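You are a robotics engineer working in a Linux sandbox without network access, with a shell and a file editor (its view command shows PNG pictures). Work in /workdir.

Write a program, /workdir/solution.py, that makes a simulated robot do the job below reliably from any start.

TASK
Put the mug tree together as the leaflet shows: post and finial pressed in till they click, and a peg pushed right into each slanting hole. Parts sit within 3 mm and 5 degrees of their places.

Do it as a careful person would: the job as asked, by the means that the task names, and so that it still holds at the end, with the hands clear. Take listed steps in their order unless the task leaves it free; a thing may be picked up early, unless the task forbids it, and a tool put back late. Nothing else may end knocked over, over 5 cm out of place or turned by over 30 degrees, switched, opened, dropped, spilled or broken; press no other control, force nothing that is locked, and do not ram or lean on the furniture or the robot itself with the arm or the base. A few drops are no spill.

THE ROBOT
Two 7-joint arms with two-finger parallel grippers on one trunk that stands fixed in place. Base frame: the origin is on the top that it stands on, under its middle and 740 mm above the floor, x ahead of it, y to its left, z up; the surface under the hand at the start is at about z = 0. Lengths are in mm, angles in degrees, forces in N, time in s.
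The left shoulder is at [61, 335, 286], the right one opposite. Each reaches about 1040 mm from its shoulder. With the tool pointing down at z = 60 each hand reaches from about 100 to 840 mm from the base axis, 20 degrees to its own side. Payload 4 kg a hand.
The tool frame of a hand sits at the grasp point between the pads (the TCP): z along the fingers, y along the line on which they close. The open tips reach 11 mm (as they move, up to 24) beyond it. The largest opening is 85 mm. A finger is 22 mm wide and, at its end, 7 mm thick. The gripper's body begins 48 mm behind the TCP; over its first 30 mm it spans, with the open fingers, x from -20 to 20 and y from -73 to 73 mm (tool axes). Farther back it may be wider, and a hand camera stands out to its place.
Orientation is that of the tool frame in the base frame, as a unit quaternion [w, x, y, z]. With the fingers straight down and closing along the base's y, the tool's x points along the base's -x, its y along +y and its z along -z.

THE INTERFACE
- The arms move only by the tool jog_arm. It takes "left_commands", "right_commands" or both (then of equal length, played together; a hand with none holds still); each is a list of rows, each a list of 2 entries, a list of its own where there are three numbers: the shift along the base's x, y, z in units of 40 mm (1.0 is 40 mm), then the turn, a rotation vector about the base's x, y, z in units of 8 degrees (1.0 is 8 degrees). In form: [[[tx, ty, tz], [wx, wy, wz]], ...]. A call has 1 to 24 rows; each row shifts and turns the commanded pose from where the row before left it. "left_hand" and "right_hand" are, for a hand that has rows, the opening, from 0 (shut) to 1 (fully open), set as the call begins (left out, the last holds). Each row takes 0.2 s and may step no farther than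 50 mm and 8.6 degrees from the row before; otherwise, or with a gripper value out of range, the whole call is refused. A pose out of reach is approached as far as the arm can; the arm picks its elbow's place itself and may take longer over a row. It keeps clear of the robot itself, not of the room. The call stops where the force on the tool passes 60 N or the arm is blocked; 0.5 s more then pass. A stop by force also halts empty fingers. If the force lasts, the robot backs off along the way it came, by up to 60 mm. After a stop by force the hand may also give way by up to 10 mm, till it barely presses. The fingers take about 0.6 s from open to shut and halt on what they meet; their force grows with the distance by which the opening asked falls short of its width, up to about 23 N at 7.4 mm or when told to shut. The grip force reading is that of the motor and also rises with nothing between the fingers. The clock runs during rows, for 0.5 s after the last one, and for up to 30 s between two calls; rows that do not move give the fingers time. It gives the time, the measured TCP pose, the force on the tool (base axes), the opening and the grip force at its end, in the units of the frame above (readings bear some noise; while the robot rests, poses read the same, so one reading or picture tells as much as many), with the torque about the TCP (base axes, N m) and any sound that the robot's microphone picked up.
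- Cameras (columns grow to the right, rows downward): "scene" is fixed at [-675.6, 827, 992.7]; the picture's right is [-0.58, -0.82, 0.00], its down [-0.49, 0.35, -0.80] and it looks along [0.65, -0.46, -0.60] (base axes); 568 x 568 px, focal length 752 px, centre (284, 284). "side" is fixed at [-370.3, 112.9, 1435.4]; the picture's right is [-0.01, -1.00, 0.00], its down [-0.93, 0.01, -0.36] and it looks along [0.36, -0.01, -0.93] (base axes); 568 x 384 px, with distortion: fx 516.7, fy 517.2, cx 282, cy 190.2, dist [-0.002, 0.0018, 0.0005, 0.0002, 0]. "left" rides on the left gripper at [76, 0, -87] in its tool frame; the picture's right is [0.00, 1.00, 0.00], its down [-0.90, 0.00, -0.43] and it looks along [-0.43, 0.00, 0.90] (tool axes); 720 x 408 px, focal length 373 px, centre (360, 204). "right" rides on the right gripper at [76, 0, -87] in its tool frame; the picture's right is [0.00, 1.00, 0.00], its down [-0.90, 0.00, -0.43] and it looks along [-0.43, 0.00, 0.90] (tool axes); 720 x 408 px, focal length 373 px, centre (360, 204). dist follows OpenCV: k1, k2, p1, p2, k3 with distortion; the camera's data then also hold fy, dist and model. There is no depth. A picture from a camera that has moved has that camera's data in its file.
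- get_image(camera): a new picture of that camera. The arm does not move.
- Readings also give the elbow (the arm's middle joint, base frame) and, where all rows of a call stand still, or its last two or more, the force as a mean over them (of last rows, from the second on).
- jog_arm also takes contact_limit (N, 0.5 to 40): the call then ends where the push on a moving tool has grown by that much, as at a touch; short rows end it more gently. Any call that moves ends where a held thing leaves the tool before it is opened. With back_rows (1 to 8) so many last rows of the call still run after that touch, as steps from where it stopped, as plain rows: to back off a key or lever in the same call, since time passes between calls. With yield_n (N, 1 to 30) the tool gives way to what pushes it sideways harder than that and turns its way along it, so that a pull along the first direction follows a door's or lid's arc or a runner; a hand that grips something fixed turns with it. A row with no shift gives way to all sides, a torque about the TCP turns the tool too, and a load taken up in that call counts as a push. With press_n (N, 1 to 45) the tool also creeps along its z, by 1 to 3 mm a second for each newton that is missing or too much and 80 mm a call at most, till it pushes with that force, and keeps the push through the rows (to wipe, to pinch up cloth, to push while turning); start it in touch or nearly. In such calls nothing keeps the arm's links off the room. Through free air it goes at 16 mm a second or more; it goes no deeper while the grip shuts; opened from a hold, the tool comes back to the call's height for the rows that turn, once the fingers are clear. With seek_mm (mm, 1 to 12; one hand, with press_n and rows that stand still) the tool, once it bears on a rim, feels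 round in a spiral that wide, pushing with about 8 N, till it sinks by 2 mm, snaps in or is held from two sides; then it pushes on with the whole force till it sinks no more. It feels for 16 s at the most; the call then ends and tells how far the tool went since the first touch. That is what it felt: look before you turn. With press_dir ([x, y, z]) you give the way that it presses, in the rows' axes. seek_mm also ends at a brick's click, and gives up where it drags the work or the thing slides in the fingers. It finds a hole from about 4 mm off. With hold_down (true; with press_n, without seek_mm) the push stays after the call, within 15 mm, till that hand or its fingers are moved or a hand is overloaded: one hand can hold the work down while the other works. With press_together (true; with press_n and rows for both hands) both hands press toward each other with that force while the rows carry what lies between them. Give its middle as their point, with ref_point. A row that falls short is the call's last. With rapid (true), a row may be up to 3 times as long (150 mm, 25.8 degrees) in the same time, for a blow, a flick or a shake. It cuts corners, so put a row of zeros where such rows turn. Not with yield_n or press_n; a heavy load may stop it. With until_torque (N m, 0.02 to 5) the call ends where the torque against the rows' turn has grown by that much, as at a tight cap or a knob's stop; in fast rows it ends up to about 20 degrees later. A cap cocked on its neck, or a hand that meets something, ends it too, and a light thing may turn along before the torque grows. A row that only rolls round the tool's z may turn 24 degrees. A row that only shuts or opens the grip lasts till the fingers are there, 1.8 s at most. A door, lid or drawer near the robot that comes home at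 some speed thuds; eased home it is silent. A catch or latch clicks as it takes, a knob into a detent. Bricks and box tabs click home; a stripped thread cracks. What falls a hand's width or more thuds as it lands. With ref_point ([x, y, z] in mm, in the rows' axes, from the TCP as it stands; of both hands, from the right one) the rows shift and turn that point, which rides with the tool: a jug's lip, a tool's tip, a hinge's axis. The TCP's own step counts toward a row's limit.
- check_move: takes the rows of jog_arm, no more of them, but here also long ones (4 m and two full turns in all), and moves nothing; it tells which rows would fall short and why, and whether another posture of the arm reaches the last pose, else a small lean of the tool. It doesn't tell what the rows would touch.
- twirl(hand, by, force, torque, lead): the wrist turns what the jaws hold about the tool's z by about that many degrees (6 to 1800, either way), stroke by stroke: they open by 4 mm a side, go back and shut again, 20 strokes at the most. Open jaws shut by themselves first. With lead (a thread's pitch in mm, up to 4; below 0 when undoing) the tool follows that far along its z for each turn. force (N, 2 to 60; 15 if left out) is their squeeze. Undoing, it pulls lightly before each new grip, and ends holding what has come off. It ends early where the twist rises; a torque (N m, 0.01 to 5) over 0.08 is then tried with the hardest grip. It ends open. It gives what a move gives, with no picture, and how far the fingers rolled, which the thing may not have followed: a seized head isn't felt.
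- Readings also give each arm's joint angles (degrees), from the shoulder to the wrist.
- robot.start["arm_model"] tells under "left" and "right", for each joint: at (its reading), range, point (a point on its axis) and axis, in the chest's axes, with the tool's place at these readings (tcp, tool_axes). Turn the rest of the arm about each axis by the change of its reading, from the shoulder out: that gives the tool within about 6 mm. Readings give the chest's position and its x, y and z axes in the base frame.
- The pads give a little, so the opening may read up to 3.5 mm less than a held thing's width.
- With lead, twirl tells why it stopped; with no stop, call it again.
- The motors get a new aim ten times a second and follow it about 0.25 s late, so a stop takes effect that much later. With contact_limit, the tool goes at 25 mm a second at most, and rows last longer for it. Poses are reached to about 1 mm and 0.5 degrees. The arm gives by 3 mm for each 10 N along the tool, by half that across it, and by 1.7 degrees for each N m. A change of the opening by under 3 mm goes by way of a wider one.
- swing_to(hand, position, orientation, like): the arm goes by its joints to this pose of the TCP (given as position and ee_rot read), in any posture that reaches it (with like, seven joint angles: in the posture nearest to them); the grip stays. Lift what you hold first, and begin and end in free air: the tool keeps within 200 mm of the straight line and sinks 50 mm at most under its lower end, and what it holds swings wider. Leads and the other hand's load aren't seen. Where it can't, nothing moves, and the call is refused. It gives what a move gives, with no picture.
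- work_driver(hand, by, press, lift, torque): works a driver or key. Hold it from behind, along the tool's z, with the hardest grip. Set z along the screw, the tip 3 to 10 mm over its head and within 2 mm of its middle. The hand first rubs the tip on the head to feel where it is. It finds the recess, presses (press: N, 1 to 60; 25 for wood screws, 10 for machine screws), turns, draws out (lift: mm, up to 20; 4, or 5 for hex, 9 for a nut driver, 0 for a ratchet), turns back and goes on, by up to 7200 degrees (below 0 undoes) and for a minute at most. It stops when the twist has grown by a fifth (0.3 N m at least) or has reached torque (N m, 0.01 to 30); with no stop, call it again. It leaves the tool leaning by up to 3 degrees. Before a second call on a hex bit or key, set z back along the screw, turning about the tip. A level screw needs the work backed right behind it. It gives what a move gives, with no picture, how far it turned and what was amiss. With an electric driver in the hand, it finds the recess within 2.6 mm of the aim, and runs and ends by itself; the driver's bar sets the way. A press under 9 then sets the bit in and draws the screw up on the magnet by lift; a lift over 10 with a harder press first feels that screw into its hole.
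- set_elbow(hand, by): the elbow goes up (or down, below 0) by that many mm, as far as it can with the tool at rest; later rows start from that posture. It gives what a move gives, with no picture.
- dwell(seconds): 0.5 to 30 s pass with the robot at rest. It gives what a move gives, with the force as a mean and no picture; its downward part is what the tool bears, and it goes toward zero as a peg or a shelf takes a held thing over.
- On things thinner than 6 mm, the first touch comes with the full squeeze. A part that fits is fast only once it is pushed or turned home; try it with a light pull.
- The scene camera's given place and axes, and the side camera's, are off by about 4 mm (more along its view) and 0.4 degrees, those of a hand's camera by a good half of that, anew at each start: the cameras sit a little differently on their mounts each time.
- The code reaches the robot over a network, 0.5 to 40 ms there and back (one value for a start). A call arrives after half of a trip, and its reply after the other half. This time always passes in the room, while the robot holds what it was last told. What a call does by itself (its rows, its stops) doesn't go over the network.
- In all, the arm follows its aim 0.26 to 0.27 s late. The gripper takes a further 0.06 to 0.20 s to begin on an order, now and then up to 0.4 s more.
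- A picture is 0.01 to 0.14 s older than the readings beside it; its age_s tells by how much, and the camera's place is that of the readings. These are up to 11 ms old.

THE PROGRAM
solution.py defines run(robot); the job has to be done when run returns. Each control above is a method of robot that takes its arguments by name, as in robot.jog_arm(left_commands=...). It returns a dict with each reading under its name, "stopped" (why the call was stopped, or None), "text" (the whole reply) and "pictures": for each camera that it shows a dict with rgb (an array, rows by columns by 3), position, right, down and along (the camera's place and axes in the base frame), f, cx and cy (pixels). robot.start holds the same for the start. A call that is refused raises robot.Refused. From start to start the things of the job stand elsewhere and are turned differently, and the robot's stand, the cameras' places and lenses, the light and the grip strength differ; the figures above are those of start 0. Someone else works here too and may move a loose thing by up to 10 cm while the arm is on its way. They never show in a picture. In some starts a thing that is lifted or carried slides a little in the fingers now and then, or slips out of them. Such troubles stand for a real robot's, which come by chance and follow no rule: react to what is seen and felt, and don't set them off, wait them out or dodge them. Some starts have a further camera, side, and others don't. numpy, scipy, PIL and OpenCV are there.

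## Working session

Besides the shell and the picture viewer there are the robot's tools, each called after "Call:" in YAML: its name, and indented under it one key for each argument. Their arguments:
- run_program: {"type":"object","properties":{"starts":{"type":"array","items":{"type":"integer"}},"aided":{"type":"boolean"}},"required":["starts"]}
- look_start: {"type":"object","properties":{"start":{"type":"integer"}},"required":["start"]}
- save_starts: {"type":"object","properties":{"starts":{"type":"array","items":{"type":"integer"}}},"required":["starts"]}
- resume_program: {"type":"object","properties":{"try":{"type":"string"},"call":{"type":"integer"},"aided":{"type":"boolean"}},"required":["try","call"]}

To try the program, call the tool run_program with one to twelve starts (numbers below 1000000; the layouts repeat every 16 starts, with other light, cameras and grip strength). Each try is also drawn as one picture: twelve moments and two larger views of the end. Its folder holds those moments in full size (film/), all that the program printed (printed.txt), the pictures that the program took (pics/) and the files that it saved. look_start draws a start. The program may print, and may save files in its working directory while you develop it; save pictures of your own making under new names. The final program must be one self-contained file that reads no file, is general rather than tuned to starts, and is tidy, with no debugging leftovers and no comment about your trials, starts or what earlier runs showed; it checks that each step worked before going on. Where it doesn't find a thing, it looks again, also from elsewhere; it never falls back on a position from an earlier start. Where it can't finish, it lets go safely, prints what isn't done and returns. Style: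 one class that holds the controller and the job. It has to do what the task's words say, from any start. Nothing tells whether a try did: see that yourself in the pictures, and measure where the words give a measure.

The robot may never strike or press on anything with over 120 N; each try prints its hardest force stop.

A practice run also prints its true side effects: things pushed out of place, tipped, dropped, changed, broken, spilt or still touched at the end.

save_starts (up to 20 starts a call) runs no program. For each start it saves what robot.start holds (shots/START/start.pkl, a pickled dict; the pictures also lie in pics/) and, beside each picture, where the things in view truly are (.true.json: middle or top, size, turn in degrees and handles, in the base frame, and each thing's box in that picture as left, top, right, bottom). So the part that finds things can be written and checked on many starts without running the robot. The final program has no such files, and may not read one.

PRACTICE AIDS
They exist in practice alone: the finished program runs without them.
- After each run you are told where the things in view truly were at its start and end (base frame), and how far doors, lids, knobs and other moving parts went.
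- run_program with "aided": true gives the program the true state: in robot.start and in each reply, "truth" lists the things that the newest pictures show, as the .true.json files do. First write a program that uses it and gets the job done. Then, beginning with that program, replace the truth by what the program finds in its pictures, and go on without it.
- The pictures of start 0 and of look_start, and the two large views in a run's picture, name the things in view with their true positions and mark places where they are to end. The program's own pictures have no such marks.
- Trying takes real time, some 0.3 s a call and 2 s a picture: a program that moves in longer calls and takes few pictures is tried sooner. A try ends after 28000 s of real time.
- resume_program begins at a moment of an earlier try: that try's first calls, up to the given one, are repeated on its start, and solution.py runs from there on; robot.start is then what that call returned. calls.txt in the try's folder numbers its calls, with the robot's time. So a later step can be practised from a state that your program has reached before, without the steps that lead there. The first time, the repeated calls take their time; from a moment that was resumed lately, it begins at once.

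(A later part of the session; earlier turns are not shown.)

```bash
cd /workdir && cat dev/head.py dev/shapes.py dev/core.py
```

```text
import itertools
from collections import Counter
from contextlib import suppress
from functools import partial

import cv2
import numpy as np
from scipy import ndimage
from scipy.sparse.csgraph import shortest_path
from scipy.spatial.distance import cdist
from scipy.spatial.transform import Rotation

HANDS = ('left', 'right')
OUTWARD = dict(left=1, right=-1)
X, Y, Z = np.eye(3)
BACK, LIFT, FAR, NEAR, ENTRY = 55.0, 70.0, 30.0, 5.0, 9.0
CELL = 5.0
CELLS = np.stack(np.meshgrid(np.arange(-100, 750, CELL), np.arange(-1150, 1150, CELL), 0, indexing='ij'), 3)[:, :, 0]
CAMERA_AT = np.array([76.0, 0.0, -87.0])
CAMERA_AXES = Rotation.from_matrix([[0, -0.9028, -0.43], [1, 0, 0], [0, -0.43, 0.9028]]).as_matrix()


def unit(v):
    v = np.asarray(v, float)
    return v / np.maximum(np.linalg.norm(v, axis=-1, keepdims=True), 1e-12)


def turn(axis, degrees):
    return Rotation.from_rotvec(unit(axis) * np.radians(degrees)).as_matrix()


def bearing(azimuth, elevation=0.0):
    a, e = np.radians(azimuth), np.radians(elevation)
    return np.array([np.cos(a) * np.cos(e), np.sin(a) * np.cos(e), np.sin(e)])


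def pose(at, z=Z, x=None):
    """A 4 x 4 pose at a point, with its z as given and its x as near to x as can be."""
    z = unit(z)
    x = np.asarray(x if x is not None else X if abs(z[0]) < 0.9 else Y, float)
    x = unit(x - z * (x @ z))
    return rigid(np.column_stack([x, np.cross(z, x), z]), at)


def rigid(rotation=np.eye(3), at=(0, 0, 0)):
    out = np.eye(4)
    out[:3, :3], out[:3, 3] = rotation, at
    return out


def shifted(frame, by):
    return rigid(at=by) @ frame


def carry(frames, points):
    """Points (or balls: x, y, z, radius) of a frame, in the frame that it is given in."""
    points = np.asarray(points, float)
    moved = points[..., :3] @ np.swapaxes(frames[..., :3, :3], -1, -2)
    moved = moved + (frames[..., None, :3, 3] if frames.ndim > 2 else frames[:3, 3])
    if points.shape[-1] == 3:
        return moved
    return np.concatenate([moved, np.broadcast_to(points[..., 3:], moved.shape[:-1] + (1,))], -1)


def gap(a, b):
    """The shift (mm) and the rotation vector (degrees) that lead from pose a to pose b."""
    return b[:3, 3] - a[:3, 3], Rotation.from_matrix(b[:3, :3] @ a[:3, :3].T).as_rotvec(degrees=True)


def rod(a, b, radius):
    count = int(np.linalg.norm(np.subtract(b, a)) / (0.8 * radius)) + 2
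    return np.column_stack([np.linspace(a, b, count), np.full(count, radius)])


def block(frame, low, high):
    """A box as the planes (outward normal, offset) that bound it."""
    normals = np.vstack([frame[:3, :3].T, -frame[:3, :3].T])
    return np.column_stack([normals, normals @ frame[:3, 3] + np.concatenate([high, np.negative(low)])])


def tip_reach(opening):
    return 24.0 - 13.0 * (opening / 85.0) ** 2


def hand_balls(opening):
    """Balls that cover the gripper, its cameras and the wrist, in the tool's frame."""
    half, tip = opening / 2, tip_reach(opening)
    finger = [(x, half + y, tip - back, r) for x in (-7, 0, 7)
              for y, back, r in ((3.5, 4, 4), (3.8, 12, 4.5), (4.5, 21, 5), (6, 31, 6.5))]
    finger += [(0, half + 9, tip - 48, 16), (0, half / 2 + 31, tip / 2 - 56, 18),
               (0, 46 + half / 4, -80, 19), (0, 20, -70, 22), (-42, 10, -98, 25), (58, 22, -152, 27)]
    finger = np.array(finger, float)
    body = [(81, 0, -98, 24), (50, 0, -112, 14)] + [(0, 0, z, 43) for z in range(-120, -260, -33)]
    return np.vstack([finger, finger * (1, -1, 1, 1), body])


def nudge(by):
    """Small changes of pose, each a shift (mm) and a rotation vector (degrees)."""
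    out = np.tile(np.eye(4), by.shape[:-1] + (1, 1))
    out[..., :3, :3], out[..., :3, 3] = Rotation.from_rotvec(by[..., 3:], degrees=True).as_matrix(), by[..., :3]
    return out


def spun(frame, angles):
    """A pose turned about its own z by each of the angles."""
    return frame @ nudge(np.outer(angles, np.eye(6)[5]))


def backed(tools):
    return tools @ rigid(at=-BACK * Z)


def grasp(height, lean):
    """The tool's pose in the frame of a part, which it takes from above at a height, leaning toward the part's x."""
    return rigid(turn(X, 180) @ turn(Y, -lean), height * Z)


def pinch(height, lean, width, depth):
    """Such a grasp with the ends of the fingers alone, which reach only by a depth past the part's axis."""
    corner = np.array([-7 * np.sign(lean * (90 - abs(lean))), 0, tip_reach(width) - 4])
    return shifted(grasp(height, lean), np.sign(lean) * (4 - depth) * X) @ rigid(at=-corner)


def viewpoint(eye, target, up):
    """The tool pose whose camera sees the target from the eye, in the upper middle of its picture."""
    camera = pose(eye, target - eye, np.cross(target - eye, up)) @ rigid(turn(X, -8))
    return camera @ np.linalg.inv(rigid(CAMERA_AXES, CAMERA_AT))


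def ramp(value, zero, one):
    return np.clip((value - zero) / (one - zero), 0, 1)


def girth(shape, heights):
    return np.interp(heights, *shape['profile'], left=-1, right=-1)


def turned(name, wood, profile):
    """A part off the lathe, from the (height, radius) corners of its profile; its z runs up from its lower end."""
    corners = np.array([(profile[0][0], 0), *profile, (profile[-1][0], 0)], float)
    rings = np.vstack([np.column_stack([np.linspace(a, b, count), np.tile(unit(b - a), (count, 1))])
                       for a, b in zip(corners, corners[1:]) for count in [int(np.linalg.norm(b - a) / 1.5) + 2]])
    height, radius, rise, spread = rings.T[..., None, None]
    spokes = np.array([bearing(angle) for angle in range(0, 361, 6)])
    length = corners[-1, 0]
    shape = dict(name=name, wood=wood, profile=corners[1:-1].T, length=length, rims=np.zeros((0, 9)),
                 skin=np.concatenate([radius * spokes + height * Z, rise * spokes - spread * Z], 2))
    heights = np.arange(4, length - 3, max(6, length / 25))
    radii = np.minimum(girth(shape, heights), np.minimum(heights, length - heights) + 3).clip(0, 22)
    disc = [(*(ring * spoke + 11 * Z), 12) for ring in (35, 55) for spoke in spokes[1::2] if ring < corners[1, 1]]
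    return dict(shape, balls=np.vstack([np.column_stack([heights[:, None] * Z, radii]), *disc]))


def graspable(shape, height, width, leans, places, best_lean):
    """The shape with the ways to take it (grasp, width, cost): at a height as it stands, at some places as it lies."""
    lying = [(pinch(at, lean, across, share * across / 2), across,
              k / 2 + abs(abs(lean) - best_lean) / 50 + (lean < 0) / 2 + 5 * (0.85 - share))
             for k, (at, across) in enumerate(places) for share in (0.85, 0.55)
             for lean in [*range(35, 120, 10), *range(-65, -150, -10)]]
    return dict(shape, standing=[(grasp(height, lean), width, 0.1 * k) for k, lean in enumerate(leans)],
                lying=sorted(lying, key=lambda way: way[2]))


def drilled(shape, holes, radius):
    """The shape with the rims of holes (poses at their mouths): points, tangents and the surface's normals."""
    rims = [shape['rims']]
    for hole in holes:
        points = carry(hole, [radius * bearing(angle) for angle in range(0, 360, 10)])
        normals = np.tile(Z, (len(points), 1))
        if hole[2, 2] < 0.99:
            for _ in range(4):
                points += hole[:3, 2] * (BARREL - np.hypot(*points[:, :2].T))[:, None]
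            normals = unit(points * (1, 1, 0))
        rims.append(np.hstack([points, unit(np.roll(points, 1, 0) - np.roll(points, -1, 0)), normals]))
    return dict(shape, rims=np.vstack(rims))


def outline(shape, eye):
    """The points of a shape's outline as seen from the eye, the ways that lead off the wood, and which are rims."""
    skin = shape['skin']
    facing = (skin[..., 3:] * (eye - skin[..., :3])).sum(2)
    found = []
    for a, b in ((np.s_[1:], np.s_[:-1]), (np.s_[:, 1:], np.s_[:, :-1])):
        cut = facing[a] * facing[b] < 0
        share = facing[a][cut] / (facing[a][cut] - facing[b][cut])
        found.append(skin[a][cut] + share[:, None] * (skin[b][cut] - skin[a][cut]))
    edge, rims = np.vstack(found), shape['rims']
    rims = rims[(unit(eye - rims[:, :3]) * rims[:, 6:]).sum(1) > 0.3]
    rims = np.hstack([rims[:, :3], np.cross(rims[:, 3:6], unit(eye - rims[:, :3]))])
    steps = np.geomspace(1.5, 260, 70)
    kept = []
    for points, ahead in ((edge, np.append(steps, -steps)), (rims, steps)):
        ray = points[:, None, :3] + unit(eye - points[:, None, :3]) * ahead[:, None]
        kept.append(points[~(np.hypot(ray[..., 0], ray[..., 1]) < girth(shape, ray[..., 2]) - 0.2).any(1)])
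    return np.vstack(kept), np.repeat([False, True], [len(points) for points in kept])


def body(shape, frame, pivot, doubt):
    """A shape at a pose that may be off by a doubt: shifts (mm) along and turns (degrees) about the pivot's axes."""
    return dict(shape=shape, frame=frame, pivot=pivot, doubt=np.array(doubt, float))


def displaced(part, by):
    pivot = part['pivot'] @ nudge(by)
    return dict(part, pivot=pivot, frame=pivot @ np.linalg.inv(part['pivot']) @ part['frame'])


# The kit, as heights above the table in the finished tree or above a part's lower end.
LEAFLET_HEIGHT, LEAFLET_LEAN = 270.0, 27.0
BARREL, SLANT, TOP = 19.0, 35.0, 246.0
# A peg hangs loosely in its hole, by the least angle on an edge between two facets of its tenon and by the most on a
# facet. While the tree is touched, the pegs in it creep from edge to facet. A peg's x points to one of its facets.
FACET, EDGE_SAG, MOST_LEAN = 30.0, 3.4, 4.45
FOOT_PROFILE = [(0, 62), (3, 66), (11.7, 66), (15.1, 63.5), (16.8, 59.5), (22, 22)]
STEM_PROFILE = [(22.01, 21), (27, 22), (33, 18), (44, 13.7), (56, 13.7), (71, 17), (75, 19), (109.5, 19), (116, 14.4),
                (120, 14.4), (126, 19), (163.5, 19), (170, 14.4), (174, 14.4), (181, 19), (217, 19), (223.6, 14.6),
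                (TOP, 13.5)]
FOOT = turned('foot', 'cherry', FOOT_PROFILE)
TRUNK = turned('tree', 'cherry', FOOT_PROFILE + STEM_PROFILE)
POST = turned('post', 'cherry', [(0, 8.5), (1, 9.7), (16, 9.7)] + [(z - 6, radius) for z, radius in STEM_PROFILE])
PEG = turned('peg', 'maple', [(0, 3.8), (1, 4.75), (22, 4.75), (29, 6.5), (70, 6.5), (75, 5.5), (80, 8), (85, 8), (89, 3.5)])
FINIAL = turned('finial', 'maple', [(0, 3.9), (1, 4.85), (10, 4.85), (10.01, 12.5), (13, 12.5), (17, 8.7), (24, 14), (36, 14),
                                    (47, 1.5)])
POST = graspable(POST, 198, 38, (15, 0, 30, 45), [(138, 38), (86, 38)], 70)
PEG = graspable(PEG, 76, 16, (30, 45, 15), [(82, 16), (62, 13), (35, 13), (12, 9.5)], 45)
FINIAL = graspable(FINIAL, 44, 28, (30, 15, 45, 0), [(30, 28)], 50)

# The leaflet's steps in their order: the part, its hole's mouth in the tree, and the hole's depth and radius.
STEPS = {'post': dict(shape=POST, hole=rigid(at=22 * Z), depth=16.0, radius=10.0)}
STEPS.update({f'{level} peg {1 + side}': dict(
    shape=PEG, hole=pose(BARREL * bearing(angle) + (97.4 + 54 * k) * Z, bearing(angle, SLANT), Z), depth=17.4, radius=4.9)
    for k, level in enumerate(('lower', 'middle', 'upper')) for side, angle in enumerate((60 * k, 60 * k + 180))})
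STEPS['finial'] = dict(shape=FINIAL, hole=rigid(at=TOP * Z), depth=10.0, radius=4.9)
PEG_STEPS = [step for step in STEPS if STEPS[step]['shape'] is PEG]


class Failed(Exception):
    """A step that could not be done."""


class MugTree:
    def __init__(self, robot):
        self.robot, self.now = robot, robot.start
        self.random = np.random.default_rng(1)
        self.arms = {hand: self.read_arm(hand) for hand in HANDS}
        self.aim = {hand: self.tool(hand) for hand in HANDS}
        self.trail = {hand: self.joints(hand) for hand in HANDS}
        self.mount = {hand: np.eye(4) for hand in HANDS}
        self.balls = {'mast': np.vstack([rod((0, 0, 110), (-260, 0, 1000), 28), [(0, 0, z, 57) for z in (8, 26, 44)]])}
        self.solids = {'table': np.array([[0, 0, 1.0, 0]]), 'plate': block(np.eye(4), (-115, -27, 88), (77, 27, 111)),
                       'behind the mast': block(pose(110 * Z, (-260, 0, 890)), (-2000, -20, -500), (0, 20, 2000))}
        self.heard, self.table_tint, self.relief, self.leaflets = '', {}, None, None
        self.bare, self.paper, self.boards = np.zeros((3, *CELLS.shape[:2]), bool)
        self.tree, self.done, self.loose, self.held, self.missed = None, set(), {}, {}, []
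        self.bounds, self.board_turn = np.zeros(3), 0.0
        self.mount_doubt = np.diag(np.tile([1.5, 1.5, 3.5, 0.2, 0.2, 0.2], 2) ** 2)

    # ---------------------------------------------------------------- kinematics

    def read_arm(self, hand):
        """The arm's model, restated for all joints at zero."""
        model = self.robot.start['arm_model'][hand]
        chest = rigid(np.transpose(self.now['chest axes']), self.now['chest position'])
        tool = rigid(Rotation.from_matrix(np.transpose(model['tool_axes'])).as_matrix(), model['tcp'])
        arm = dict(points=carry(chest, model['point']), axes=unit(model['axis']) @ chest[:3, :3].T, tool=chest @ tool)
        tool, points, axes = self.forward(arm, -np.array([model['at']]))
        return dict(points=points[0], axes=axes[0], tool=tool[0], limits=np.array(model['range']))

    @staticmethod
    def forward(arm, joints):
        """Tool poses, joint points and joint axes for rows of joint angles."""
        link, points, axes = np.tile(np.eye(4), (len(joints), 1, 1)), [], []
        for point, axis, angle in zip(arm['points'], arm['axes'], np.radians(joints).T):
            points.append(link[:, :3, :3] @ point + link[:, :3, 3])
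            axes.append(link[:, :3, :3] @ axis)
            link[:, :3, :3] = link[:, :3, :3] @ Rotation.from_rotvec(angle[:, None] * axis).as_matrix()
            link[:, :3, 3] = points[-1] - link[:, :3, :3] @ point
        return link @ arm['tool'], np.stack(points, 1), np.stack(axes, 1)

    def converge(self, hand, joints, goals, steps=5):
        """The nearest joint angles that reach the goals, and which of them do."""
        joints = np.array(joints, float)
        for _ in range(steps):
            tool, points, axes = self.forward(self.arms[hand], joints)
            twist = Rotation.from_matrix(goals[..., :3, :3] @ tool[:, :3, :3].transpose(0, 2, 1)).as_rotvec()
            error = np.hstack([(goals[..., :3, 3] - tool[:, :3, 3]) / 300, twist])
            jac = np.concatenate([np.cross(axes, tool[:, None, :3, 3] - points) / 300, axes], 2)
            gain = np.linalg.solve(jac.transpose(0, 2, 1) @ jac + 1e-3 * np.eye(6), error[..., None])
            joints += np.degrees(jac @ gain)[..., 0]
        return joints, np.linalg.norm(error, axis=1) < 0.004

    def slack(self, hand, joints):
        """Degrees to spare before the arm would begin to swing its elbow or fall short."""
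        limits = self.arms[hand]['limits']
        low, high = limits[:, 0] + (14, 12, 14, 16, 14, 10, 14), limits[:, 1] - (14, 12, 14, 3, 14, 10, 14)
        return np.minimum(joints - low, high - joints).min(-1)

    def postures(self, hand, goals):
        """Joint angles for tool poses, over the elbow's swivel and the shoulder's and wrist's two ways."""
< truncated lines 300-323 >
...                           np.arctan2(way * m[:, 2, 1], -way * m[:, 2, 0])])

        bend = signs[3] * np.arccos((first * second).sum(1))
        joints = np.degrees(np.vstack([np.column_stack([euler(shoulder, a), bend, euler(wrist, b)])
                                       for a in (1, -1) for b in (1, -1)])) * signs
        keep = self.slack(hand, joints) > -3
        index, joints = np.tile(index, 4)[keep], joints[keep]
        if len(index):
            joints, keep = self.converge(hand, joints, goals[index], 4)
            keep &= self.slack(hand, joints) > 0
            index, joints = index[keep], joints[keep]
        return index, joints

    # ---------------------------------------------------------------- clearance

    def tool(self, hand):
        w, x, y, z = self.now[hand + '_ee_rot']
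        return rigid(Rotation.from_quat([x, y, z, w]).as_matrix(), self.now[hand + '_position'])

    def joints(self, hand):
        return np.array(self.now[hand + '_joint angles'], float)

    def opening(self, hand):
        return self.now[hand + '_opening']

    def link_balls(self, hand, joints):
        """Tool poses, and balls that cover the arm from above its shoulder to its wrist."""
        tool, points, _ = self.forward(self.arms[hand], joints)
        radii = [56, 52, 50, 50, 50, 52, 56, 66, 52, 46, 46, 46, 48, 58]
        centres = np.concatenate([np.linspace(points[:, 1], points[:, 3], 9, axis=1)[:, 1:],
                                  np.linspace(points[:, 3], points[:, 5], 7, axis=1)[:, 1:]], 1)
        return tool, np.concatenate([centres, np.tile(radii, (len(joints), 1))[..., None]], 2)

    def stand_balls(self, hand):
        x, y, top = self.arms[hand]['points'][0, :2].tolist() + [self.arms[hand]['points'][1, 2]]
        return np.vstack([rod((x, y, 0), (x, y, 170), 50), [(x - 20, y, 40, 48), (x, y, 220, 58), (x, y, top, 70)]])

    def elbow_room(self, hand):
        """Balls over an arm's shoulder that the other arm has to leave free if this one is to move about."""
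        shoulder = self.arms[hand]['points'][1]
        return rod(shoulder, shoulder + 350 * Z, 90)

    def riders(self, hand):
        """Balls that cover the hand and what it carries, in the tool's frame."""
        part = self.held.get(hand)
        load = [carry(np.linalg.inv(part['grasp']), part['shape']['balls'])] if part else []
        return np.vstack([hand_balls(self.opening(hand)), *load])

    def arm_balls(self, hand, empty=False):
        links = self.link_balls(hand, self.joints(hand)[None])[1][0]
        return np.vstack([links, carry(self.tool(hand), hand_balls(self.opening(hand)) if empty else self.riders(hand))])

    @staticmethod
    def other(hand):
        return HANDS[hand == 'left']

    def room(self, balls, fixed, skip=()):
        """The least distance of each row of balls from the fixed balls and the known things."""
        fixed = np.vstack([fixed] + [b for name, b in self.balls.items() if name not in skip])
        flat = balls.reshape(-1, 4)
        near = np.concatenate([(cdist(part[:, :3], fixed[:, :3]) - fixed[:, 3]).min(1)
                               for part in np.array_split(flat, len(flat) // 4000 + 1)])
        for name, planes in self.solids.items():
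            if name not in skip:
                near = np.minimum(near, (flat[:, :3] @ planes[:, :3].T - planes[:, 3]).max(1))
        if self.relief is not None:
            above = np.maximum(flat[:, 2] - LEAFLET_HEIGHT - 2 * CELL, 0)
            cells = (flat[:, :3] - above[:, None] * Z - CELLS[0, 0]) / CELL
            near = np.minimum(near, np.hypot(ndimage.map_coordinates(self.relief, cells.T, order=1, mode='nearest'), above))
        return (near - flat[:, 3]).reshape(balls.shape[:-1]).min(-1)

    def hand_room(self, hand, tools, own, skip=(), partner=None):
        """Room round balls that ride on the tool; partner stands for the other arm, if not as it is now."""
        partner = self.arm_balls(self.other(hand)) if partner is None else partner
        return self.room(carry(tools, own), np.vstack([partner] + [self.stand_balls(h) for h in HANDS]), skip)

    def link_room(self, hand, joints, own, partner=None):
        """Room round the arm's links, and between the upper arm and what rides on the tool."""
        other = self.other(hand)
        partner = self.arm_balls(other) if partner is None else partner
        tool, links = self.link_balls(hand, joints)
        rider = carry(tool, own[own[:, 3] > 8])
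        apart = np.linalg.norm(rider[:, :, None, :3] - links[:, None, :6, :3], axis=3)
        apart = (apart - rider[:, :, None, 3] - links[:, None, :6, 3]).min((1, 2))
        return np.minimum(apart, self.room(links, np.vstack([partner, self.stand_balls(other)])))

    def best_postures(self, hand, tracks, own, partner=None):
        """For tracks (rows of tool poses that follow each other by jogs): the best first posture and its cost."""
        costs, best = np.full(len(tracks), np.inf), np.zeros((len(tracks), 7))
        index, first = self.postures(hand, tracks[:, 0])
        joints, cost = first, np.zeros(len(index))
        for k in range(tracks.shape[1]):
            if not len(index):
                return best, costs
            joints, reached = self.converge(hand, joints, tracks[index, k], 5 if k else 1)
            slack, room = self.slack(hand, joints), self.link_room(hand, joints, own, partner)
            cost = np.maximum(cost, 4 / (np.maximum(slack, 0) + 3) + 15 / np.clip(room, 1, 80))
            keep = reached & (slack > 0) & (room > 12)
            index, first, joints, cost = index[keep], first[keep], joints[keep], cost[keep]
        if len(index):
            elbow = self.forward(self.arms[hand], first)[1][:, 3, 2]
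            cost += (710 - elbow) / 500 + np.abs(first - self.joints(hand)).sum(1) / 700
            order = np.argsort(-cost)
            costs[index[order]], best[index[order]] = cost[order], first[order]
        return best, costs

    # ---------------------------------------------------------------- motion

    def call(self, control, **arguments):
        """Use one of the robot's controls, and keep track of its aims, its sounds and what it holds."""
        self.now = getattr(self.robot, control)(**arguments)
        self.heard += ''.join(line for line in self.now['text'].splitlines() if line.startswith('heard'))
        if self.now['stopped']:
            self.aim = {hand: self.tool(hand) for hand in HANDS}
        for hand in [hand for hand in self.held if self.opening(hand) < 5]:
            raise Failed(f"the {self.held.pop(hand)['shape']['name']} has slipped out of the fingers")
        return self.now['stopped']

    def route(self, hand, goal, effort):
        """Postures that lead to the goal by straight lines in joint space, well clear of everything."""
        own, partner = self.riders(hand), self.arm_balls(self.other(hand))
        count, spread, margin, tries = ((0, 0, 25, 20), (120, 20, 22, 80), (400, 35, 14, 250))[effort]

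        def measure(joints):
            tools, links = self.link_balls(hand, joints)
            balls = np.concatenate([carry(tools, own), links[:, 3:]], 1)
            room = np.minimum(self.hand_room(hand, tools, own, (), partner), self.link_room(hand, joints, own, partner))
            return room, (balls[..., 2] - balls[..., 3]).min(1)

        def free(joints):
            room, height = measure(joints)
            away = cdist(joints, ends, 'chebyshev')
            need = np.minimum(margin, (end_room - 2 + 0.3 * away).min(1))
            floor = np.minimum(280 if self.relief is None else 185, (end_height - 15 + 0.7 * away).min(1))
            return (room > need) & (height > floor)

        ends = np.array([self.joints(hand), goal])
        end_room, end_height = measure(ends)
        exits = [shifted(tool, far * unit(way)) for tool in self.forward(self.arms[hand], ends)[0] for far in (90, 220)
                 for way in (Z, -tool[:3, 2], Z - tool[:3, 2], Z + Y * OUTWARD[hand], Y * OUTWARD[hand])]
        exits = self.converge(hand, np.repeat(ends, 10, 0), np.array(exits))[0]
        first, last = (self.random.choice(np.vstack([end, more]), count) for end, more in zip(ends, np.split(exits, 2)))
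        between = first + self.random.uniform(-0.3, 1.3, (count, 1)).clip(0, 1) * (last - first)
        between += self.random.normal(0, spread, (count, 7)) * self.random.uniform(0.1, 1, (count, 1))
        nodes = np.vstack([exits, self.trail[hand], between])
        nodes = nodes[self.slack(hand, nodes) > -2]
        nodes = np.vstack([ends, nodes[free(nodes)]])
        weights = nodes * (1, 1.5, 1, 1.5, 0.7, 1, 0.4)
        graph, clear = cdist(weights, weights) ** 1.2 + 120, set()
        blocked = np.zeros(len(nodes))
        for _ in range(tries):
            length, before = shortest_path(graph * (1 + 0.05 * (blocked + blocked[:, None])), 'D', indices=1, return_predecessors=True)
            if np.isinf(length[0]):
                break
            path = [0]
            while path[-1] != 1:
                path.append(before[path[-1]])
            for a, b in zip(path, path[1:]):
                if (a, b) not in clear:
                    line = np.linspace(nodes[a], nodes[b], int(np.abs(nodes[a] - nodes[b]).max() / 2) + 3)
                    if not (free(line[1::4]).all() and free(line).all()):
                        graph[a, b] = graph[b, a] = np.inf
                        blocked[[a, b]] += 1
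                        break
                    clear.add((a, b))
            else:
                return nodes[path]
        return None

    def swing(self, hand, path):
        """Swing along a path of postures, in shorter swings where the arm refuses; tells whether it kept to the path."""
        here, ahead, self.trail[hand] = path[0], list(path[1:]), path
        while ahead:
            span = np.abs(ahead[0] - here).max()
            if span < 100:
                (tool,), (points,), _ = self.forward(self.arms[hand], ahead[0][None])
                x, y, z, w = Rotation.from_matrix(tool[:3, :3]).as_quat().tolist()
                try:
                    if self.call('swing_to', hand=hand, position=tool[:3, 3].tolist(), orientation=[w, x, y, z],
                                 like=ahead[0].tolist()):
                        raise Failed(self.now['stopped'])
                    self.aim[hand], here = tool, ahead.pop(0)
                    if np.linalg.norm(points[3] - self.now[hand + '_elbow']) > 30:
                        return False
                    continue
                except self.robot.Refused:
                    if span < 20:
                        return False
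            ahead.insert(0, here + (ahead[0] - here) / max(2, span // 100 + 1))
        return True

    def lead(self, hand, *goals, step=30.0, **options):
        """Lead the tool straight through some poses, in rows of about a step (mm); tells why it stopped, if it did."""
        rows = []
        for goal in goals:
            shift, spin = gap(self.aim[hand], goal)
            count = int(max(np.linalg.norm(shift) / step, np.linalg.norm(spin) / min(8, max(step / 3, 1)))) + 1
            rows += [[(shift / count / 40).tolist(), (spin / count / 8).tolist()]] * count
            self.aim[hand] = goal
        for first in range(0, len(rows), 24):
            if self.call('jog_arm', **{hand + '_commands': rows[first:first + 24]}, **options):
                break
        return self.now['stopped']

    def shift(self, hand, by, **options):
        return self.lead(hand, shifted(self.aim[hand], by), **options)

    def jog(self, hand, *goals, **options):
        """Lead the tool through poses that it has to reach; a touch just before the last one is let pass."""
        stopped = self.lead(hand, *goals, **options)
        shift, spin = gap(self.tool(hand), goals[-1])
        if np.linalg.norm(shift) > 5 or np.linalg.norm(spin) > 3:
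            self.aim[hand] = self.tool(hand)
            raise Failed(stopped or f'the {hand} hand falls short')

    def grip(self, hand, opening):
        self.lead(hand, self.aim[hand], **{hand + '_hand': min(1.0, opening / 85)})
        return self.opening(hand)

    def release(self, hand, opening):
        """Open the fingers and draw them back."""
        self.held.pop(hand, None)
        self.grip(hand, opening)
        self.lead(hand, backed(self.aim[hand]), step=12)

    def rate(self, hand, tracks, own, margin, skip=(), partner=None, give=0.0):
        """The best first posture for each track, and a cost that is steep below a margin and infinite beyond its give."""
        joints, costs, room = np.zeros((len(tracks), 7)), np.full(len(tracks), np.inf), np.full(len(tracks), np.inf)
        for k in np.argsort(tracks[..., 2, 3].mean(0)):
            if np.any(clear := room > margin - give):
                room[clear] = np.minimum(room[clear], self.hand_room(hand, tracks[clear, k], own, skip, partner))
        if np.any(clear := room > margin - give):
            joints[clear], costs[clear] = self.best_postures(hand, tracks[clear], own, partner)
        return joints, costs + 5 / np.clip(room - margin + 2, 2, 40) + np.maximum(margin - room, 0)

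    def swing_to_best(self, hand, joints, costs, purpose):
        """Swing to the cheapest of some postures, favouring those that there is an easy way to; gives its number."""
        order = [k for k in np.argsort(costs) if np.isfinite(costs[k])]
        for _, effort, k in sorted((costs[k] + 0.6 * effort, effort, k) for effort, count in enumerate((24, 8, 3))
                                   for k in order[:count]):
            if (path := self.route(hand, joints[k], effort)) is not None and self.swing(hand, path):
                return k
        raise Failed(f'the {hand} arm finds no way to {purpose}')

    def go_to_any(self, hand, tools, penalties, purpose):
        joints, costs = self.rate(hand, np.array(tools)[:, None], self.riders(hand), 20)
        self.swing_to_best(hand, joints, costs + penalties, purpose)

    def park(self, hand):
        """Bring a hand up and out to its own side of the work."""
        middle, side = 0 if self.tree is None else self.tree[1, 3], OUTWARD[hand]
        spots = list(itertools.product((240, 320), (220, 290, 360), (430, 500), range(0, 360, 45)))
        tools = [pose((x, middle + side * out, z), -Z, bearing(angle)) for x, out, z, angle in spots]
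        if np.abs(np.array(tools) - self.tool(hand)).max((1, 2)).min() < 2 and self.tool(hand)[2, 2] < -0.99:
            return
        self.go_to_any(hand, tools, [(360 - out) / 200 for _, out, _, _ in spots], 'stand aside')

    def park_both(self):
        """Park the higher hand first, unless the other arm is in its way."""
        higher = max(HANDS, key=lambda hand: self.tool(hand)[2, 3])
        with suppress(Failed):
            self.park(higher)
        self.park(self.other(higher))
        self.park(higher)
```

```bash
cd /workdir && sed -n 1,260p dev/job.py
```

```text
    # ---------------------------------------------------------------- looking round

    def free_hands(self):
        return [hand for hand in HANDS if hand not in self.held]

    def overview(self, hand, middle, spread, height, views):
        """A view of the table from high up near some y, from a place unlike those of the earlier views."""
        eyes = self.random.uniform((100, -spread, height), (400, spread, height + 80), (250, 3)) + middle * Y
        tools = np.array([viewpoint(eye, np.array([190, 0.4 * eye[1] + 0.6 * middle, 0]), bearing(angle))
                          for eye, angle in zip(eyes, self.random.uniform(0, 360, len(eyes)))])
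        apart = cdist(eyes, [(0, 0, 0)] + [view['given'][:3, 3] for view in views]).min(1)
        self.go_to_any(hand, tools, abs(tools[:, 0, 1]) - np.minimum(apart, 250) / 150, 'look over the table')
        return self.look(hand)

    def watch(self, hand, target, distance, across, sweep=np.zeros((0, 4))):
        """A view of a point from the side, square to some directions, and clear of balls that the other hand will sweep."""
        ways = np.array([bearing(angle, rise) for angle in range(0, 360, 15) for rise in (8, 20, 33, 46, 60)])
        sights = np.insert(target + np.linspace(25, distance, 16)[:, None] * ways[:, None], 3, 0, 2)
        partner = np.vstack([self.arm_balls(self.other(hand), empty=True), sweep])
        upright = np.hypot(*(target - self.tree[:3, 3])[:2]) < BARREL
        ways = ways[self.room(sights, np.vstack([partner, *map(self.stand_balls, HANDS)]), ['tree'] * int(upright)) > 8]
        square = (unit(ways * (1, 1, 0)) @ unit(np.reshape(across, (-1, 3)) * (1, 1, 0)).T) ** 2
        tools = [viewpoint(target + (distance + extra) * way, target, up) for way in ways for extra in (0, 70, 160)
                 for up in (Z, -Z, np.cross(Z, way), np.cross(way, Z))]
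        penalties = 2 * (ways[:, 2] ** 2 + square.sum(1))[:, None] + np.repeat((0, 0.4, 1.0), 4)
        joints, costs = self.rate(hand, np.array(tools)[:, None], self.riders(hand), 15, (), partner)
        self.swing_to_best(hand, joints, costs + penalties.ravel(), 'watch from the side')
        return self.look(hand)

    def inspect(self):
        """Look the tree over from several sides, and take stock of what sits well in its holes."""
        views, middle = [], self.tree[:3, 3] + 160 * Z
        for hand in (2 * self.free_hands())[:2]:
            for _ in range(2 if self.done - {'post'} else 1):
                views.append(self.watch(hand, middle, 280, [view['given'][:3, 3] - middle for view in views]))
            self.park(hand)
        self.locate_tree(views, 180, learn=True)
        frames = {step: self.in_hole(views, step) for step in list(STEPS)[1:]}
        asides = [self.aside(step, frames[step]) for step in PEG_STEPS if frames[step] is not None]
        if len(asides) > 3:
            self.tree = self.tree @ rigid(turn(Z, -np.mean(asides) / np.cos(np.radians(SLANT))))
        for step, frame in frames.items():
            self.judge(step, frame)

    def survey(self):
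        """Find the foot and all loose parts afresh, and map what is in the way."""
        views, middle, inspected = [], 0, False
        if self.tree is None:
            views = [self.overview(hand, self.arms[hand]['points'][0, 1], 30, 560, []) for hand in HANDS]
            foot = self.find_foot(views, self.chart(views)[1])
            self.tree = None if foot is None else rigid(at=foot)
        for name in self.loose.keys() - PEG_STEPS:
            self.forget(name)
        for offset in (0, 0, 350, -350):
            middle = middle if self.tree is None else self.tree[1, 3]
            for hand in self.free_hands():
                self.park(self.other(hand))
                for _ in range(4):
                    views.append(self.overview(hand, middle + offset, 330, 440, views))
            self.park(hand)
            heights, ground = self.chart(views)
            if (foot := self.find_foot(views, ground)) is None:
                continue
            self.set_tree(pose(foot, Z, None if self.tree is None else self.tree[:3, 0]))
            self.locate_tree(views, learn=True)
            if 'post' in self.done and not inspected:
                self.inspect()
            elif not inspected and (frame := self.in_hole(views, 'post')) is not None:
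                self.note('post', POST, frame)
            inspected = True
            complete = self.find_parts(views, ground)
            self.set_relief(heights)
            if complete:
                return
        if not inspected:
            raise Failed('the foot is not to be found')

    # ---------------------------------------------------------------- picking up

    def insertions(self, step, hold, tree=None):
        """Tracks that bring a part from some way out into a step's hole and draw back, at each turn about its axis."""
        tools = [spun(place, np.arange(FACET / 2, 360, FACET)) @ hold
                 for place in (self.hole(step, tree) @ rigid(at=FAR * Z), self.seat(step, tree))]
        return np.stack(tools + [backed(tools[-1])], 1)

    def rate_insertions(self, hand, step, hold, width, tracks):
        """Postures and costs for such tracks, with the other arm taken to be out of the way."""
        balls = STEPS[step]['shape']['balls']
        outside = carry(np.linalg.inv(hold), balls[balls[:, 2] > STEPS[step]['depth'] + 25])
        own = np.vstack([hand_balls(width + 20), outside])
        return self.rate(hand, tracks, own, 3, [step], self.elbow_room(self.other(hand)))

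    def plan_pick(self, hand, step, name, onward):
        """Ways for a hand to take a part for a step; onward keeps the cost of putting it in with each grasp."""
        shape, frame, plans = STEPS[step]['shape'], self.loose[name]['frame'], []
        upright = name == step or frame[2, 2] > 0.95
        if not upright and any(np.linalg.norm(self.centre(name) - place) < 25 for place in self.missed):
            return plans
        partner = (self.elbow_room if name == step else self.arm_balls)(self.other(hand))
        frames = spun(frame, np.arange(0, 360, FACET if upright else 5))
        frames = frames[upright | (abs(frames[:, 2, 1]) < 0.5)]
        tilts, lift = abs(frames[:, 2, 1]) * (not upright), LIFT * (frame[:3, 2] if upright else Z) * (name != step)
        for hold, width, cost in shape['standing' if upright else 'lying']:
            if len(plans) > 7 and min(plan['cost'] for plan in plans) < cost + 7:
                break
            opening, tools, key = width + (20 if upright else 9), frames @ hold, (hand, hold.tobytes())
            own = np.vstack([hand_balls(opening), hand_balls(width)[:12]])
            last = self.rolled(step, self.seat(step), frames) @ hold if name == step else shifted(tools, lift)
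            joints, costs = self.rate(hand, np.stack([backed(tools), tools, last], 1), own, 1, [name], partner, give=5)
            if np.isinf(costs[best := np.argmin(costs + 8 * tilts)]):
                continue
            if key not in onward:
                onward[key] = 0 if name == step else self.rate_insertions(hand, step, hold, width, self.insertions(step, hold))[1].min()
            cost += costs[best] + 8 * tilts[best] + min(onward[key], 10 if upright else 5)
            plans.append(dict(name=name, shape=shape, hand=hand, grasp=hold, width=width, opening=opening, lift=lift,
                              frame=frames[best], joints=joints[best], cost=cost, chances=1 + np.isfinite(onward[key])))
        return plans

    def choose(self, step):
        """Ways to take a part for a step, the best first; if there is none, a fallen part is pushed into the open."""
        names = [name for name in sorted(self.loose.keys() - STEPS) if self.loose[name]['shape'] is STEPS[step]['shape']]
        names, onward = [step] if step in self.loose else names, {}
        plans = [plan for hand in HANDS for name in names for plan in self.plan_pick(hand, step, name, onward)]
        if plans:
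            return sorted(plans, key=lambda plan: plan['cost'])
        self.missed = []
        for name in names:
            if name != step and self.loose[name]['frame'][2, 2] < 0.95:
                with suppress(Failed):
                    self.shove(name)
                    break
        raise Failed(f'no part for the {step} was within sight and reach')

    def fetch(self, step):
        """Take a part for a step with the hand that can best put it in; gives that hand."""
        plans = self.choose(step)
        hand = plans[0]['hand']
        plans = [plan for plan in plans if plan['hand'] == hand]
        self.missed.append(self.centre(plans[0]['name']))
        self.grip(hand, plans[0]['opening'])
        plan = plans[self.swing_to_best(hand, *([plan[key] for plan in plans] for key in ('joints', 'cost')), f'take the {step}')]
        if plan['name'] == step:
            views = self.watch_hole(hand, step, plan['frame'] @ plan['grasp'], plan['opening'])
            self.locate_tree(views)
            frame = self.in_hole(views, step)
        else:
            middle = rigid(at=self.centre(plan['name']))
            (frame,), (share,) = self.fit(self.past_tree([self.look(hand)]),
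                                          [body(plan['shape'], plan['frame'], middle, (3, 3, 0.7, 0.7, 0.7, 2))])
            frame = frame if share > 0.35 else None
        if frame is None:
            raise Failed(f"the {plan['shape']['name']} is not where it was")
        frame = pose(frame[:3, 3], frame[:3, 2], plan['frame'][:3, 0])
        self.take(hand, frame @ plan['grasp'], plan['width'], plan['opening'], plan['shape']['name'])
        hold = np.linalg.inv(frame) @ self.tool(hand)
        self.held[hand] = dict(plan, grasp=hold, taken=hold)
        self.forget(plan['name'])
        self.missed.pop()
        if plan['name'] != step:
            self.jog(hand, shifted(self.aim[hand], 0.35 * plan['lift']), step=5)
            self.jog(hand, shifted(self.aim[hand], 0.65 * plan['lift']), step=15)
            self.measure(hand, [self.look(hand)])
        return hand

    def take(self, hand, tool, width, opening, what):
        """Go in to a pose along the fingers, and close them there on something of this width."""
        try:
            self.jog(hand, backed(tool), **{hand + '_hand': opening / 85})
            self.jog(hand, tool, step=10, contact_limit=8)
            if self.now['stopped']:
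                self.shift(hand, -1.5 * tool[:3, 2])
            if abs(self.grip(hand, 0) - width + 1) > 4:
                raise Failed(f'the fingers missed the {what}')
        except Failed:
            self.release(hand, opening)
            raise

    def carried(self, hand):
        return self.tool(hand) @ np.linalg.inv(self.held[hand]['grasp'])

    def off_pads(self, hand, frame):
        """By how much the held part, if it were at this pose, would miss the pads."""
        shape, opening = self.held[hand]['shape'], self.opening(hand)
        heights = np.arange(shape['length'])
        x, _, z = carry(np.linalg.inv(self.tool(hand)) @ frame, heights[:, None] * Z).T
        beside = np.maximum(np.abs([x, z - tip_reach(opening) + 19]) - [[11], [19]], 0)
        return max(0, (np.hypot(np.hypot(*beside), opening / 2) - girth(shape, heights)).min())

    def measure(self, hand, views, tilt=None, hasty=False):
        """See how the part sits between the fingers; given a doubt of the tree's tilt, also how the tree stands."""
        part, before, clear, fits = self.held[hand], self.carried(hand), self.past_tree(views), []
        taken = self.tool(hand) @ np.linalg.inv(part['taken'])
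        slips = [(shifted(taken, -slip * Z), 1.5) for slip in (0, 7, -7, 14, -14, 21, 28)]
        for frame, widen in [(before, 0.5), (before, 4)] + slips:
            guess = body(part['shape'], frame, self.tool(hand), (2.5, 0.7, 2.5, 1.5, 5, 1.5))
            bodies = [self.search(clear, dict(guess, views=clear), widen, int(100 + 120 * widen))[0]]
            frames, shares = self.fit(views, bodies + ([self.tree_body(tilt)] if tilt else []), (5, 3, 1.5, 0.8))
            shift, spin = np.linalg.norm(gap(before, frames[0]), axis=1)
            fits.append((shares[0] - self.off_pads(hand, frames[0]) / 10 - (shift + spin) / 400, frames, shares))
            if hasty or fits[-1][0] > 0.66:
                break
        _, frames, shares = max(fits, key=lambda fit: fit[0])
        if shares[0] < 0.3:
            raise Failed(f"the {part['shape']['name']} is not to be seen in the hand")
        part['grasp'] = np.linalg.inv(pose(frames[0][:3, 3], frames[0][:3, 2], before[:3, 0])) @ self.tool(hand)
        if tilt:
            if shares[1] < 0.3:
                raise Failed('the tree is not where it was')
            self.set_tree(frames[1])

    def lanes(self, name):
        """Shifts along the table by which a fallen part can be pushed, and how much room it has after each."""
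        balls, along = self.balls[name], self.loose[name]['frame'][:3, 2] * (1, 1, 0)
        ways = along * self.random.choice((-1, 1), (500, 1)) + self.random.normal(0, 1, (500, 3)) * self.random.choice((0.1, 2), (500, 1))
        shifts = unit(ways * (1, 1, 0)) * self.random.uniform(20, 100, (500, 1))
        path = balls + np.multiply.outer(np.linspace(0, 1, 7), np.insert(shifts, 3, 0, 1))[:, :, None]
        stands, skip = np.vstack([self.stand_balls(hand) for hand in HANDS]), [name, 'table']
        room = self.room(path, stands, skip)
        above = self.room(path[-1, :, :, None] + np.outer((0, 40, 80), (0, 0, 1, 0.3)), stands, skip)
        inland = path[-1, :, :, 0].min(1) > min(balls[:, 0].min(), 20) - 1
        keep = inland & (room.min(0) > min(room[0, 0], 0) - 3)
        return shifts[keep], above[keep].clip(-10, 30).mean(1)

    def shove(self, name):
        """Push a fallen part that is hard to take out into the open, with the shut fingers."""
        (shifts, openness), own, count = self.lanes(name), hand_balls(0), 6000
        if not len(shifts):
            raise Failed(f'the {name} is boxed in')
        lane, aside = self.random.integers(len(shifts), size=count), self.random.uniform(-9, 9, (count, 1))
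        ways, centre, balls = unit(shifts[lane]), self.centre(name), self.balls[name]
        tools = nudge(self.random.normal(0, 30, (count, 6)) * (0, 0, 0, 1, 1, 0))
        tools = tools @ spun(pose(0 * Z, -Z), self.random.uniform(0, 360, count))
        tools[:, :3, 3] = centre - 160 * ways + aside * np.cross(Z, ways) - (tip_reach(0) - 4) * tools[:, :3, 2]
        low = carry(tools, own) @ (0, 0, 1, -1)
        tools[:, 2, 3] += max(3, centre[2] - 5) - low.min(1)
        for _ in range(8):
            tips = carry(tools, own[own[:, 2] > -20]).reshape(-1, 4)
            gaps = (cdist(tips[:, :3], balls[:, :3]) - balls[:, 3] - tips[:, 3:]).reshape(count, -1).min(1)
            tools[:, :3, 3] += (gaps[:, None] - 4) * ways
        moves = [nudge(share * np.hstack([shifts[lane] + 4 * ways, 0 * ways])) @ tools for share in np.linspace(0, 1, 6)]
        tracks = np.stack([backed(tools), *moves, backed(moves[-1])], 1)
        along = ways @ self.loose[name]['frame'][:3, 2]
        penalties = 4 * along ** 2 * (1 - along ** 2) + abs(aside[:, 0]) / 10 + tools[:, 2, 2] - openness[lane] / 6
        usable = np.flatnonzero((gaps < 6) & (own[low.argmin(1), 2] > 10))
        for chunk, hand in itertools.product(np.array_split(usable[np.argsort(penalties[usable])], 12), HANDS):
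            joints, costs = self.rate(hand, tracks[chunk], own, 1, [name, 'table'])
            if np.isfinite(costs).any():
                self.grip(hand, 0)
                track = tracks[chunk[self.swing_to_best(hand, joints, costs + penalties[chunk], f'push the {name}')]]
                try:
                    self.jog(hand, track[1], step=10, contact_limit=6)
                    return self.lead(hand, track[-2], step=10, contact_limit=6)
                finally:
                    self.release(hand, 0)
        raise Failed(f'the {name} is out of reach')

    def lay_down(self, hand):
        """Lay the held part on an open spot of the table, where either hand can take it afresh."""
        own, part = self.riders(hand), self.held[hand]
```

```bash
cd /workdir && sed -n 260,490p dev/job.py
```

```text
        own, part = self.riders(hand), self.held[hand]
        spots = self.tree[:3, 3] + self.random.uniform((-20, -300, 0), (220, 300, 0), (1200, 3))
        pitches = self.random.choice((0, 0, 15), len(spots))
        tools = np.array([pose(spot, bearing(self.random.uniform(0, 360), pitch), way * Z) @ part['grasp']
                          for spot, pitch, way in zip(spots, pitches, itertools.cycle((1, -1)))])
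        tools[:, 2, 3] += 1 - (carry(tools, own) @ (0, 0, 1, -1)).min(1)
        tracks = np.stack([shifted(tools, LIFT * Z), tools, backed(tools)], 1)
        joints, costs = self.rate(hand, tracks, own, 25, ['table'])
        costs += pitches / 15 + tools[:, 2, 2] + abs(spots[:, 1] - self.tree[1, 3]) / 300
        self.lead(hand, tools[self.swing_to_best(hand, joints, costs, 'lay the part down')], step=12, contact_limit=5)
        self.release(hand, part['opening'])

    # ---------------------------------------------------------------- turning the tree

    def effort(self, trees):
        """For poses of the tree, how hard the worst of the open peg holes is to reach."""
        steps, hold, here, costs = [step for step in PEG_STEPS if step not in self.filled()], grasp(76, 30), self.tree, []
        tracks = np.vstack([self.insertions(step, hold, tree) for tree in trees for step in steps])
        self.balls['tree'] = carry(trees[0], TRUNK['balls'])
        for hand in HANDS:
            costs.append(self.rate_insertions(hand, steps[0], hold, 16, tracks)[1].reshape(len(trees), len(steps), -1).min(2))
        self.set_tree(here)
        return np.min(costs, 0).max(1)

    def best_stand(self):
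        """The turn and the shift of the tree that bring its open holes within easy reach."""
        angles = np.array(sorted(range(-90, 90, 15), key=abs))
        stands = np.vstack([self.stand_balls(hand) for hand in HANDS])
        for shift in [0 * X] + [35 * bearing(angle) for angle in range(0, 360, 60)]:
            tree = shifted(self.tree, shift)
            if shift.any() and self.room(carry(shifted(tree, 8 * Z), FOOT['balls']), stands, ['tree', 'table']) < 0:
                continue
            costs = self.effort(spun(tree, angles)) + 0.3 * (angles != 0) + abs(angles) / 600
            if np.isfinite(costs.min()):
                return angles[costs.argmin()], shift
        raise Failed('the holes of the post are out of reach')

    def turn_tree(self):
        """Lift the tree by its neck and set it down turned, if some hole is hard to reach as it stands."""
        if self.effort([self.tree])[0] < (3 if self.done - {'post'} else 1.4):
            return
        angle, shift = self.best_stand()
        if not angle and not shift.any():
            return
        grips = spun(pose(self.tree[:3, 3] + (TOP - 2) * Z, -Z), np.arange(0, 360, 30))
        moves = [shifted(grips @ rigid(turn(Z, -share * angle)), share * shift) for share in np.linspace(0, 1, 4)]
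        tracks = np.stack([backed(grips), *moves, backed(moves[-1])], 1)
        rated = {hand: self.rate(hand, tracks, hand_balls(44), 3, ['tree']) for hand in self.free_hands()}
        hand = min(rated, key=lambda hand: rated[hand][1].min())
        self.grip(hand, 44)
        first = grips[self.swing_to_best(hand, *rated[hand], 'turn the tree')]
        self.locate_tree([self.look(hand)])
        self.take(hand, rigid(first[:3, :3], self.tree[:3, 3] + (TOP - 2) * Z), 29, 44, 'neck of the post')
        hold, raised = np.linalg.inv(self.tool(hand)) @ self.tree, shifted(self.aim[hand], 4 * Z)
        try:
            self.jog(hand, raised, shifted(raised @ rigid(turn(Z, -angle)), shift), step=18)
            self.shift(hand, -5 * Z, step=2)
            self.set_tree(self.tool(hand) @ hold)
        finally:
            self.release(hand, 44)
        self.inspect()

    # ---------------------------------------------------------------- putting in

    def rolled(self, step, place, frames):
        """A place in or before a step's hole at the rolls nearest to those of some poses; a peg has an edge down."""
        x = frames[:, :3, 0] @ place[:3, :3]
        rolls = np.degrees(np.arctan2(x[:, 1], x[:, 0]))
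        return spun(place, FACET * (rolls // FACET + 0.5) if step in PEG_STEPS else rolls)

    def holding_at(self, hand, step, place):
        """The nearest tool pose that has the held part at such a place."""
        return self.rolled(step, place, self.carried(hand)[None])[0] @ self.held[hand]['grasp']

    def lined_up(self, hand, step, out):
        """The tool pose that has the part so far before its hole; a peg is aimed high, whence it slides down into it."""
        return self.holding_at(hand, step, self.hole(step) @ rigid(at=(0.4 * (step in PEG_STEPS), 0, out)))

    def watch_hole(self, hand, step, home, opening):
        """Set the other camera where it sees from the side how a hand goes to a home pose; gives both cameras' views."""
        own, hole = self.look(hand), self.hole(step)
        across = hole[:3, 2] if step in PEG_STEPS else own['given'][:3, 3] - hole[:3, 3]
        sweep = np.vstack([carry(tool, hand_balls(opening)) for tool in (home, backed(home))])
        return [own, self.watch(self.other(hand), carry(hole, 25 * Z), 190, across, sweep)]

    def both_views(self, at_once=False):
        if not at_once:
            self.call('dwell', seconds=0.5)
        return [self.view(hand, self.robot.get_image(camera=hand)['pictures'][hand]) for hand in HANDS]

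    def offer(self, hand, step):
        """Bring the part just before its hole and line it up by sight."""
        part = self.held[hand]
        self.swing_to_best(hand, *self.rate_insertions(hand, step, part['grasp'], part['width'],
                                                       self.insertions(step, part['grasp'])), f'put in the {step}')
        self.measure(hand, self.watch_hole(hand, step, self.lined_up(hand, step, -STEPS[step]['depth']), part['opening']), 0.1)
        for _ in range(3):
            self.jog(hand, self.lined_up(hand, step, NEAR), step=10, contact_limit=6)
            self.measure(hand, self.both_views(), 0.1)
            shift, spin = gap(self.tool(hand), self.lined_up(hand, step, NEAR))
            if np.linalg.norm(shift) < 3 and np.linalg.norm(spin) < 2:
                break
        self.jog(hand, self.lined_up(hand, step, NEAR), step=10)

    def press(self, hand, step):
        """Press the post or the finial down; tells whether it clicked."""
        self.heard = ''
        for depth in (self.short_of(step, self.carried(hand)) + 2.5, 2, 2):
            if self.shift(hand, -depth * Z, step=3, contact_limit=12) or 'snap' in self.heard:
                break
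        self.shift(hand, np.clip(self.now[hand + '_force'][2] / 2 - 1, 0, 8) * Z)
        return 'snap' in self.heard

    def enter(self, hand, step):
        """Slide a peg half-way in; tells whether it went in, rather than push the tree before it."""
        self.jog(hand, self.lined_up(hand, step, -ENTRY), step=4)
        before = self.tree
        try:
            self.measure(hand, self.both_views(at_once=True), 1.0, hasty=True)
        except Failed:
            return False
        tip, pushed = self.tip(hand, step), np.linalg.norm((self.hole(step) - self.hole(step, before))[:3, 3])
        self.set_tree(pose(self.tree[:3, 3] * (1, 1, 0), Z, self.tree[:3, 0]))
        return np.hypot(*tip[:2]) < 2.5 and tip[2] < 3 - ENTRY and pushed < 4

    def slide(self, hand, step):
        """Slide a peg home and lower it to its angle of rest, without lingering; tells whether it went in."""
        if self.tip(hand, step)[2] > 3 - ENTRY and not self.enter(hand, step):
            return False
        shares = (0.4, 1) if self.short_of(step, self.carried(hand)) > 3 else (1,)
        self.jog(hand, *(self.holding_at(hand, step, self.rest(step, share) @ rigid(at=-0.4 * Z)) for share in shares), step=12)
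        return True

    def insert(self, hand, step):
        """Put the held part right into its hole and let go, drawing back and aiming anew where it catches."""
        try:
            for _ in range(5):
                if not self.inside(hand, step):
                    self.offer(hand, step)
                if (self.slide if step in PEG_STEPS else self.press)(hand, step):
                    return self.release(hand, self.held[hand]['opening'])
                self.draw_out(hand, step)
                self.locate_tree(self.both_views())
            raise Failed(f'the {step} will not go in')
        except Failed:
            if part := self.held.get(hand):
                if np.linalg.norm(self.tip(hand, step)) < 2 * FAR:
                    self.draw_out(hand, step)
                part['chances'] -= 1
                if part['chances'] < 1:
                    self.lay_down(hand)
            raise

    def tip(self, hand, step):
        """Where the held part's tip is, in the frame of a step's hole."""
        return carry(np.linalg.inv(self.hole(step)), self.carried(hand)[:3, 3])

    def inside(self, hand, step):
        tip = self.tip(hand, step)
        return np.hypot(*tip[:2]) < 15 and -30 < tip[2] < 0

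    def draw_out(self, hand, step):
        self.shift(hand, max(FAR - self.tip(hand, step)[2], 0) * self.hole(step)[:3, 2], step=3)

    def carry_out(self, step):
        """One step of the leaflet, from picking up its part to seeing how it sits."""
        if step in PEG_STEPS and step not in self.loose:
            self.turn_tree()
        hand = next(iter(self.held), None) or self.fetch(step)
        self.insert(hand, step)
        self.done.add(step)
        self.set_tree(self.tree)
        if step in PEG_STEPS:
            views = self.both_views()
            self.locate_tree(views)
            self.judge(step, self.in_hole(views, step), doubt=0.35)
        self.stand_back()
        if step not in PEG_STEPS or step not in self.filled() or self.done >= set(PEG_STEPS):
            self.inspect()

    # ---------------------------------------------------------------- the job

    def stand_back(self):
        """Bring both hands out of the way, keeping hold of a part that is carried."""
        for hand in HANDS:
            if self.opening(hand) < 5:
                self.grip(hand, 20)
        if self.tree is None:
            for hand in HANDS:
                self.shift(hand, max(10, 400 - self.tool(hand)[2, 3]) * Z, step=45)
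            balls = np.vstack([self.arm_balls(hand) for hand in HANDS] + [self.stand_balls(hand) + (320, 0, 0, 100) for hand in HANDS])
            low, high = (balls[:, :2] - balls[:, 3:]).min(0) - 20, (balls[:, :2] + balls[:, 3:]).max(0) + 20
            self.fence(high[0], low[1], high[1])
            return
        self.park_both()
        for hand in self.free_hands():
            if self.opening(hand) < 80:
                self.grip(hand, 85)

    def next_step(self, attempts):
        """The first step that is left, or else the first that the part in a hand is good for."""
        left = [step for step in STEPS if step not in self.done and attempts[step] < 6]
        for part in self.held.values():
            left = [step for step in left if STEPS[step]['shape'] is part['shape'] and step not in self.loose]
        return left[0] if left else None

    def assemble(self):
        setbacks, attempts = Counter(), Counter()
        while len(self.done) < len(STEPS) and max(setbacks.values(), default=0) < 10:
            try:
                self.stand_back()
                self.survey()
                while step := self.next_step(attempts):
                    self.carry_out(step)
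                    attempts[step] += 1
                break
            except (Failed, self.robot.Refused) as failure:
                print(f'Looking again, since {failure}.')
                setbacks[len(self.done)] += 1
        for action in [partial(self.lay_down, hand) for hand in self.held] + [self.stand_back]:
            try:
                action()
            except (Failed, self.robot.Refused) as failure:
                print(f'Could not clear away, since {failure}.')
        missing = [step for step in STEPS if step not in self.done]
        print(f"Not done: {', '.join(missing)}." if missing else 'The mug tree is put together.')
```

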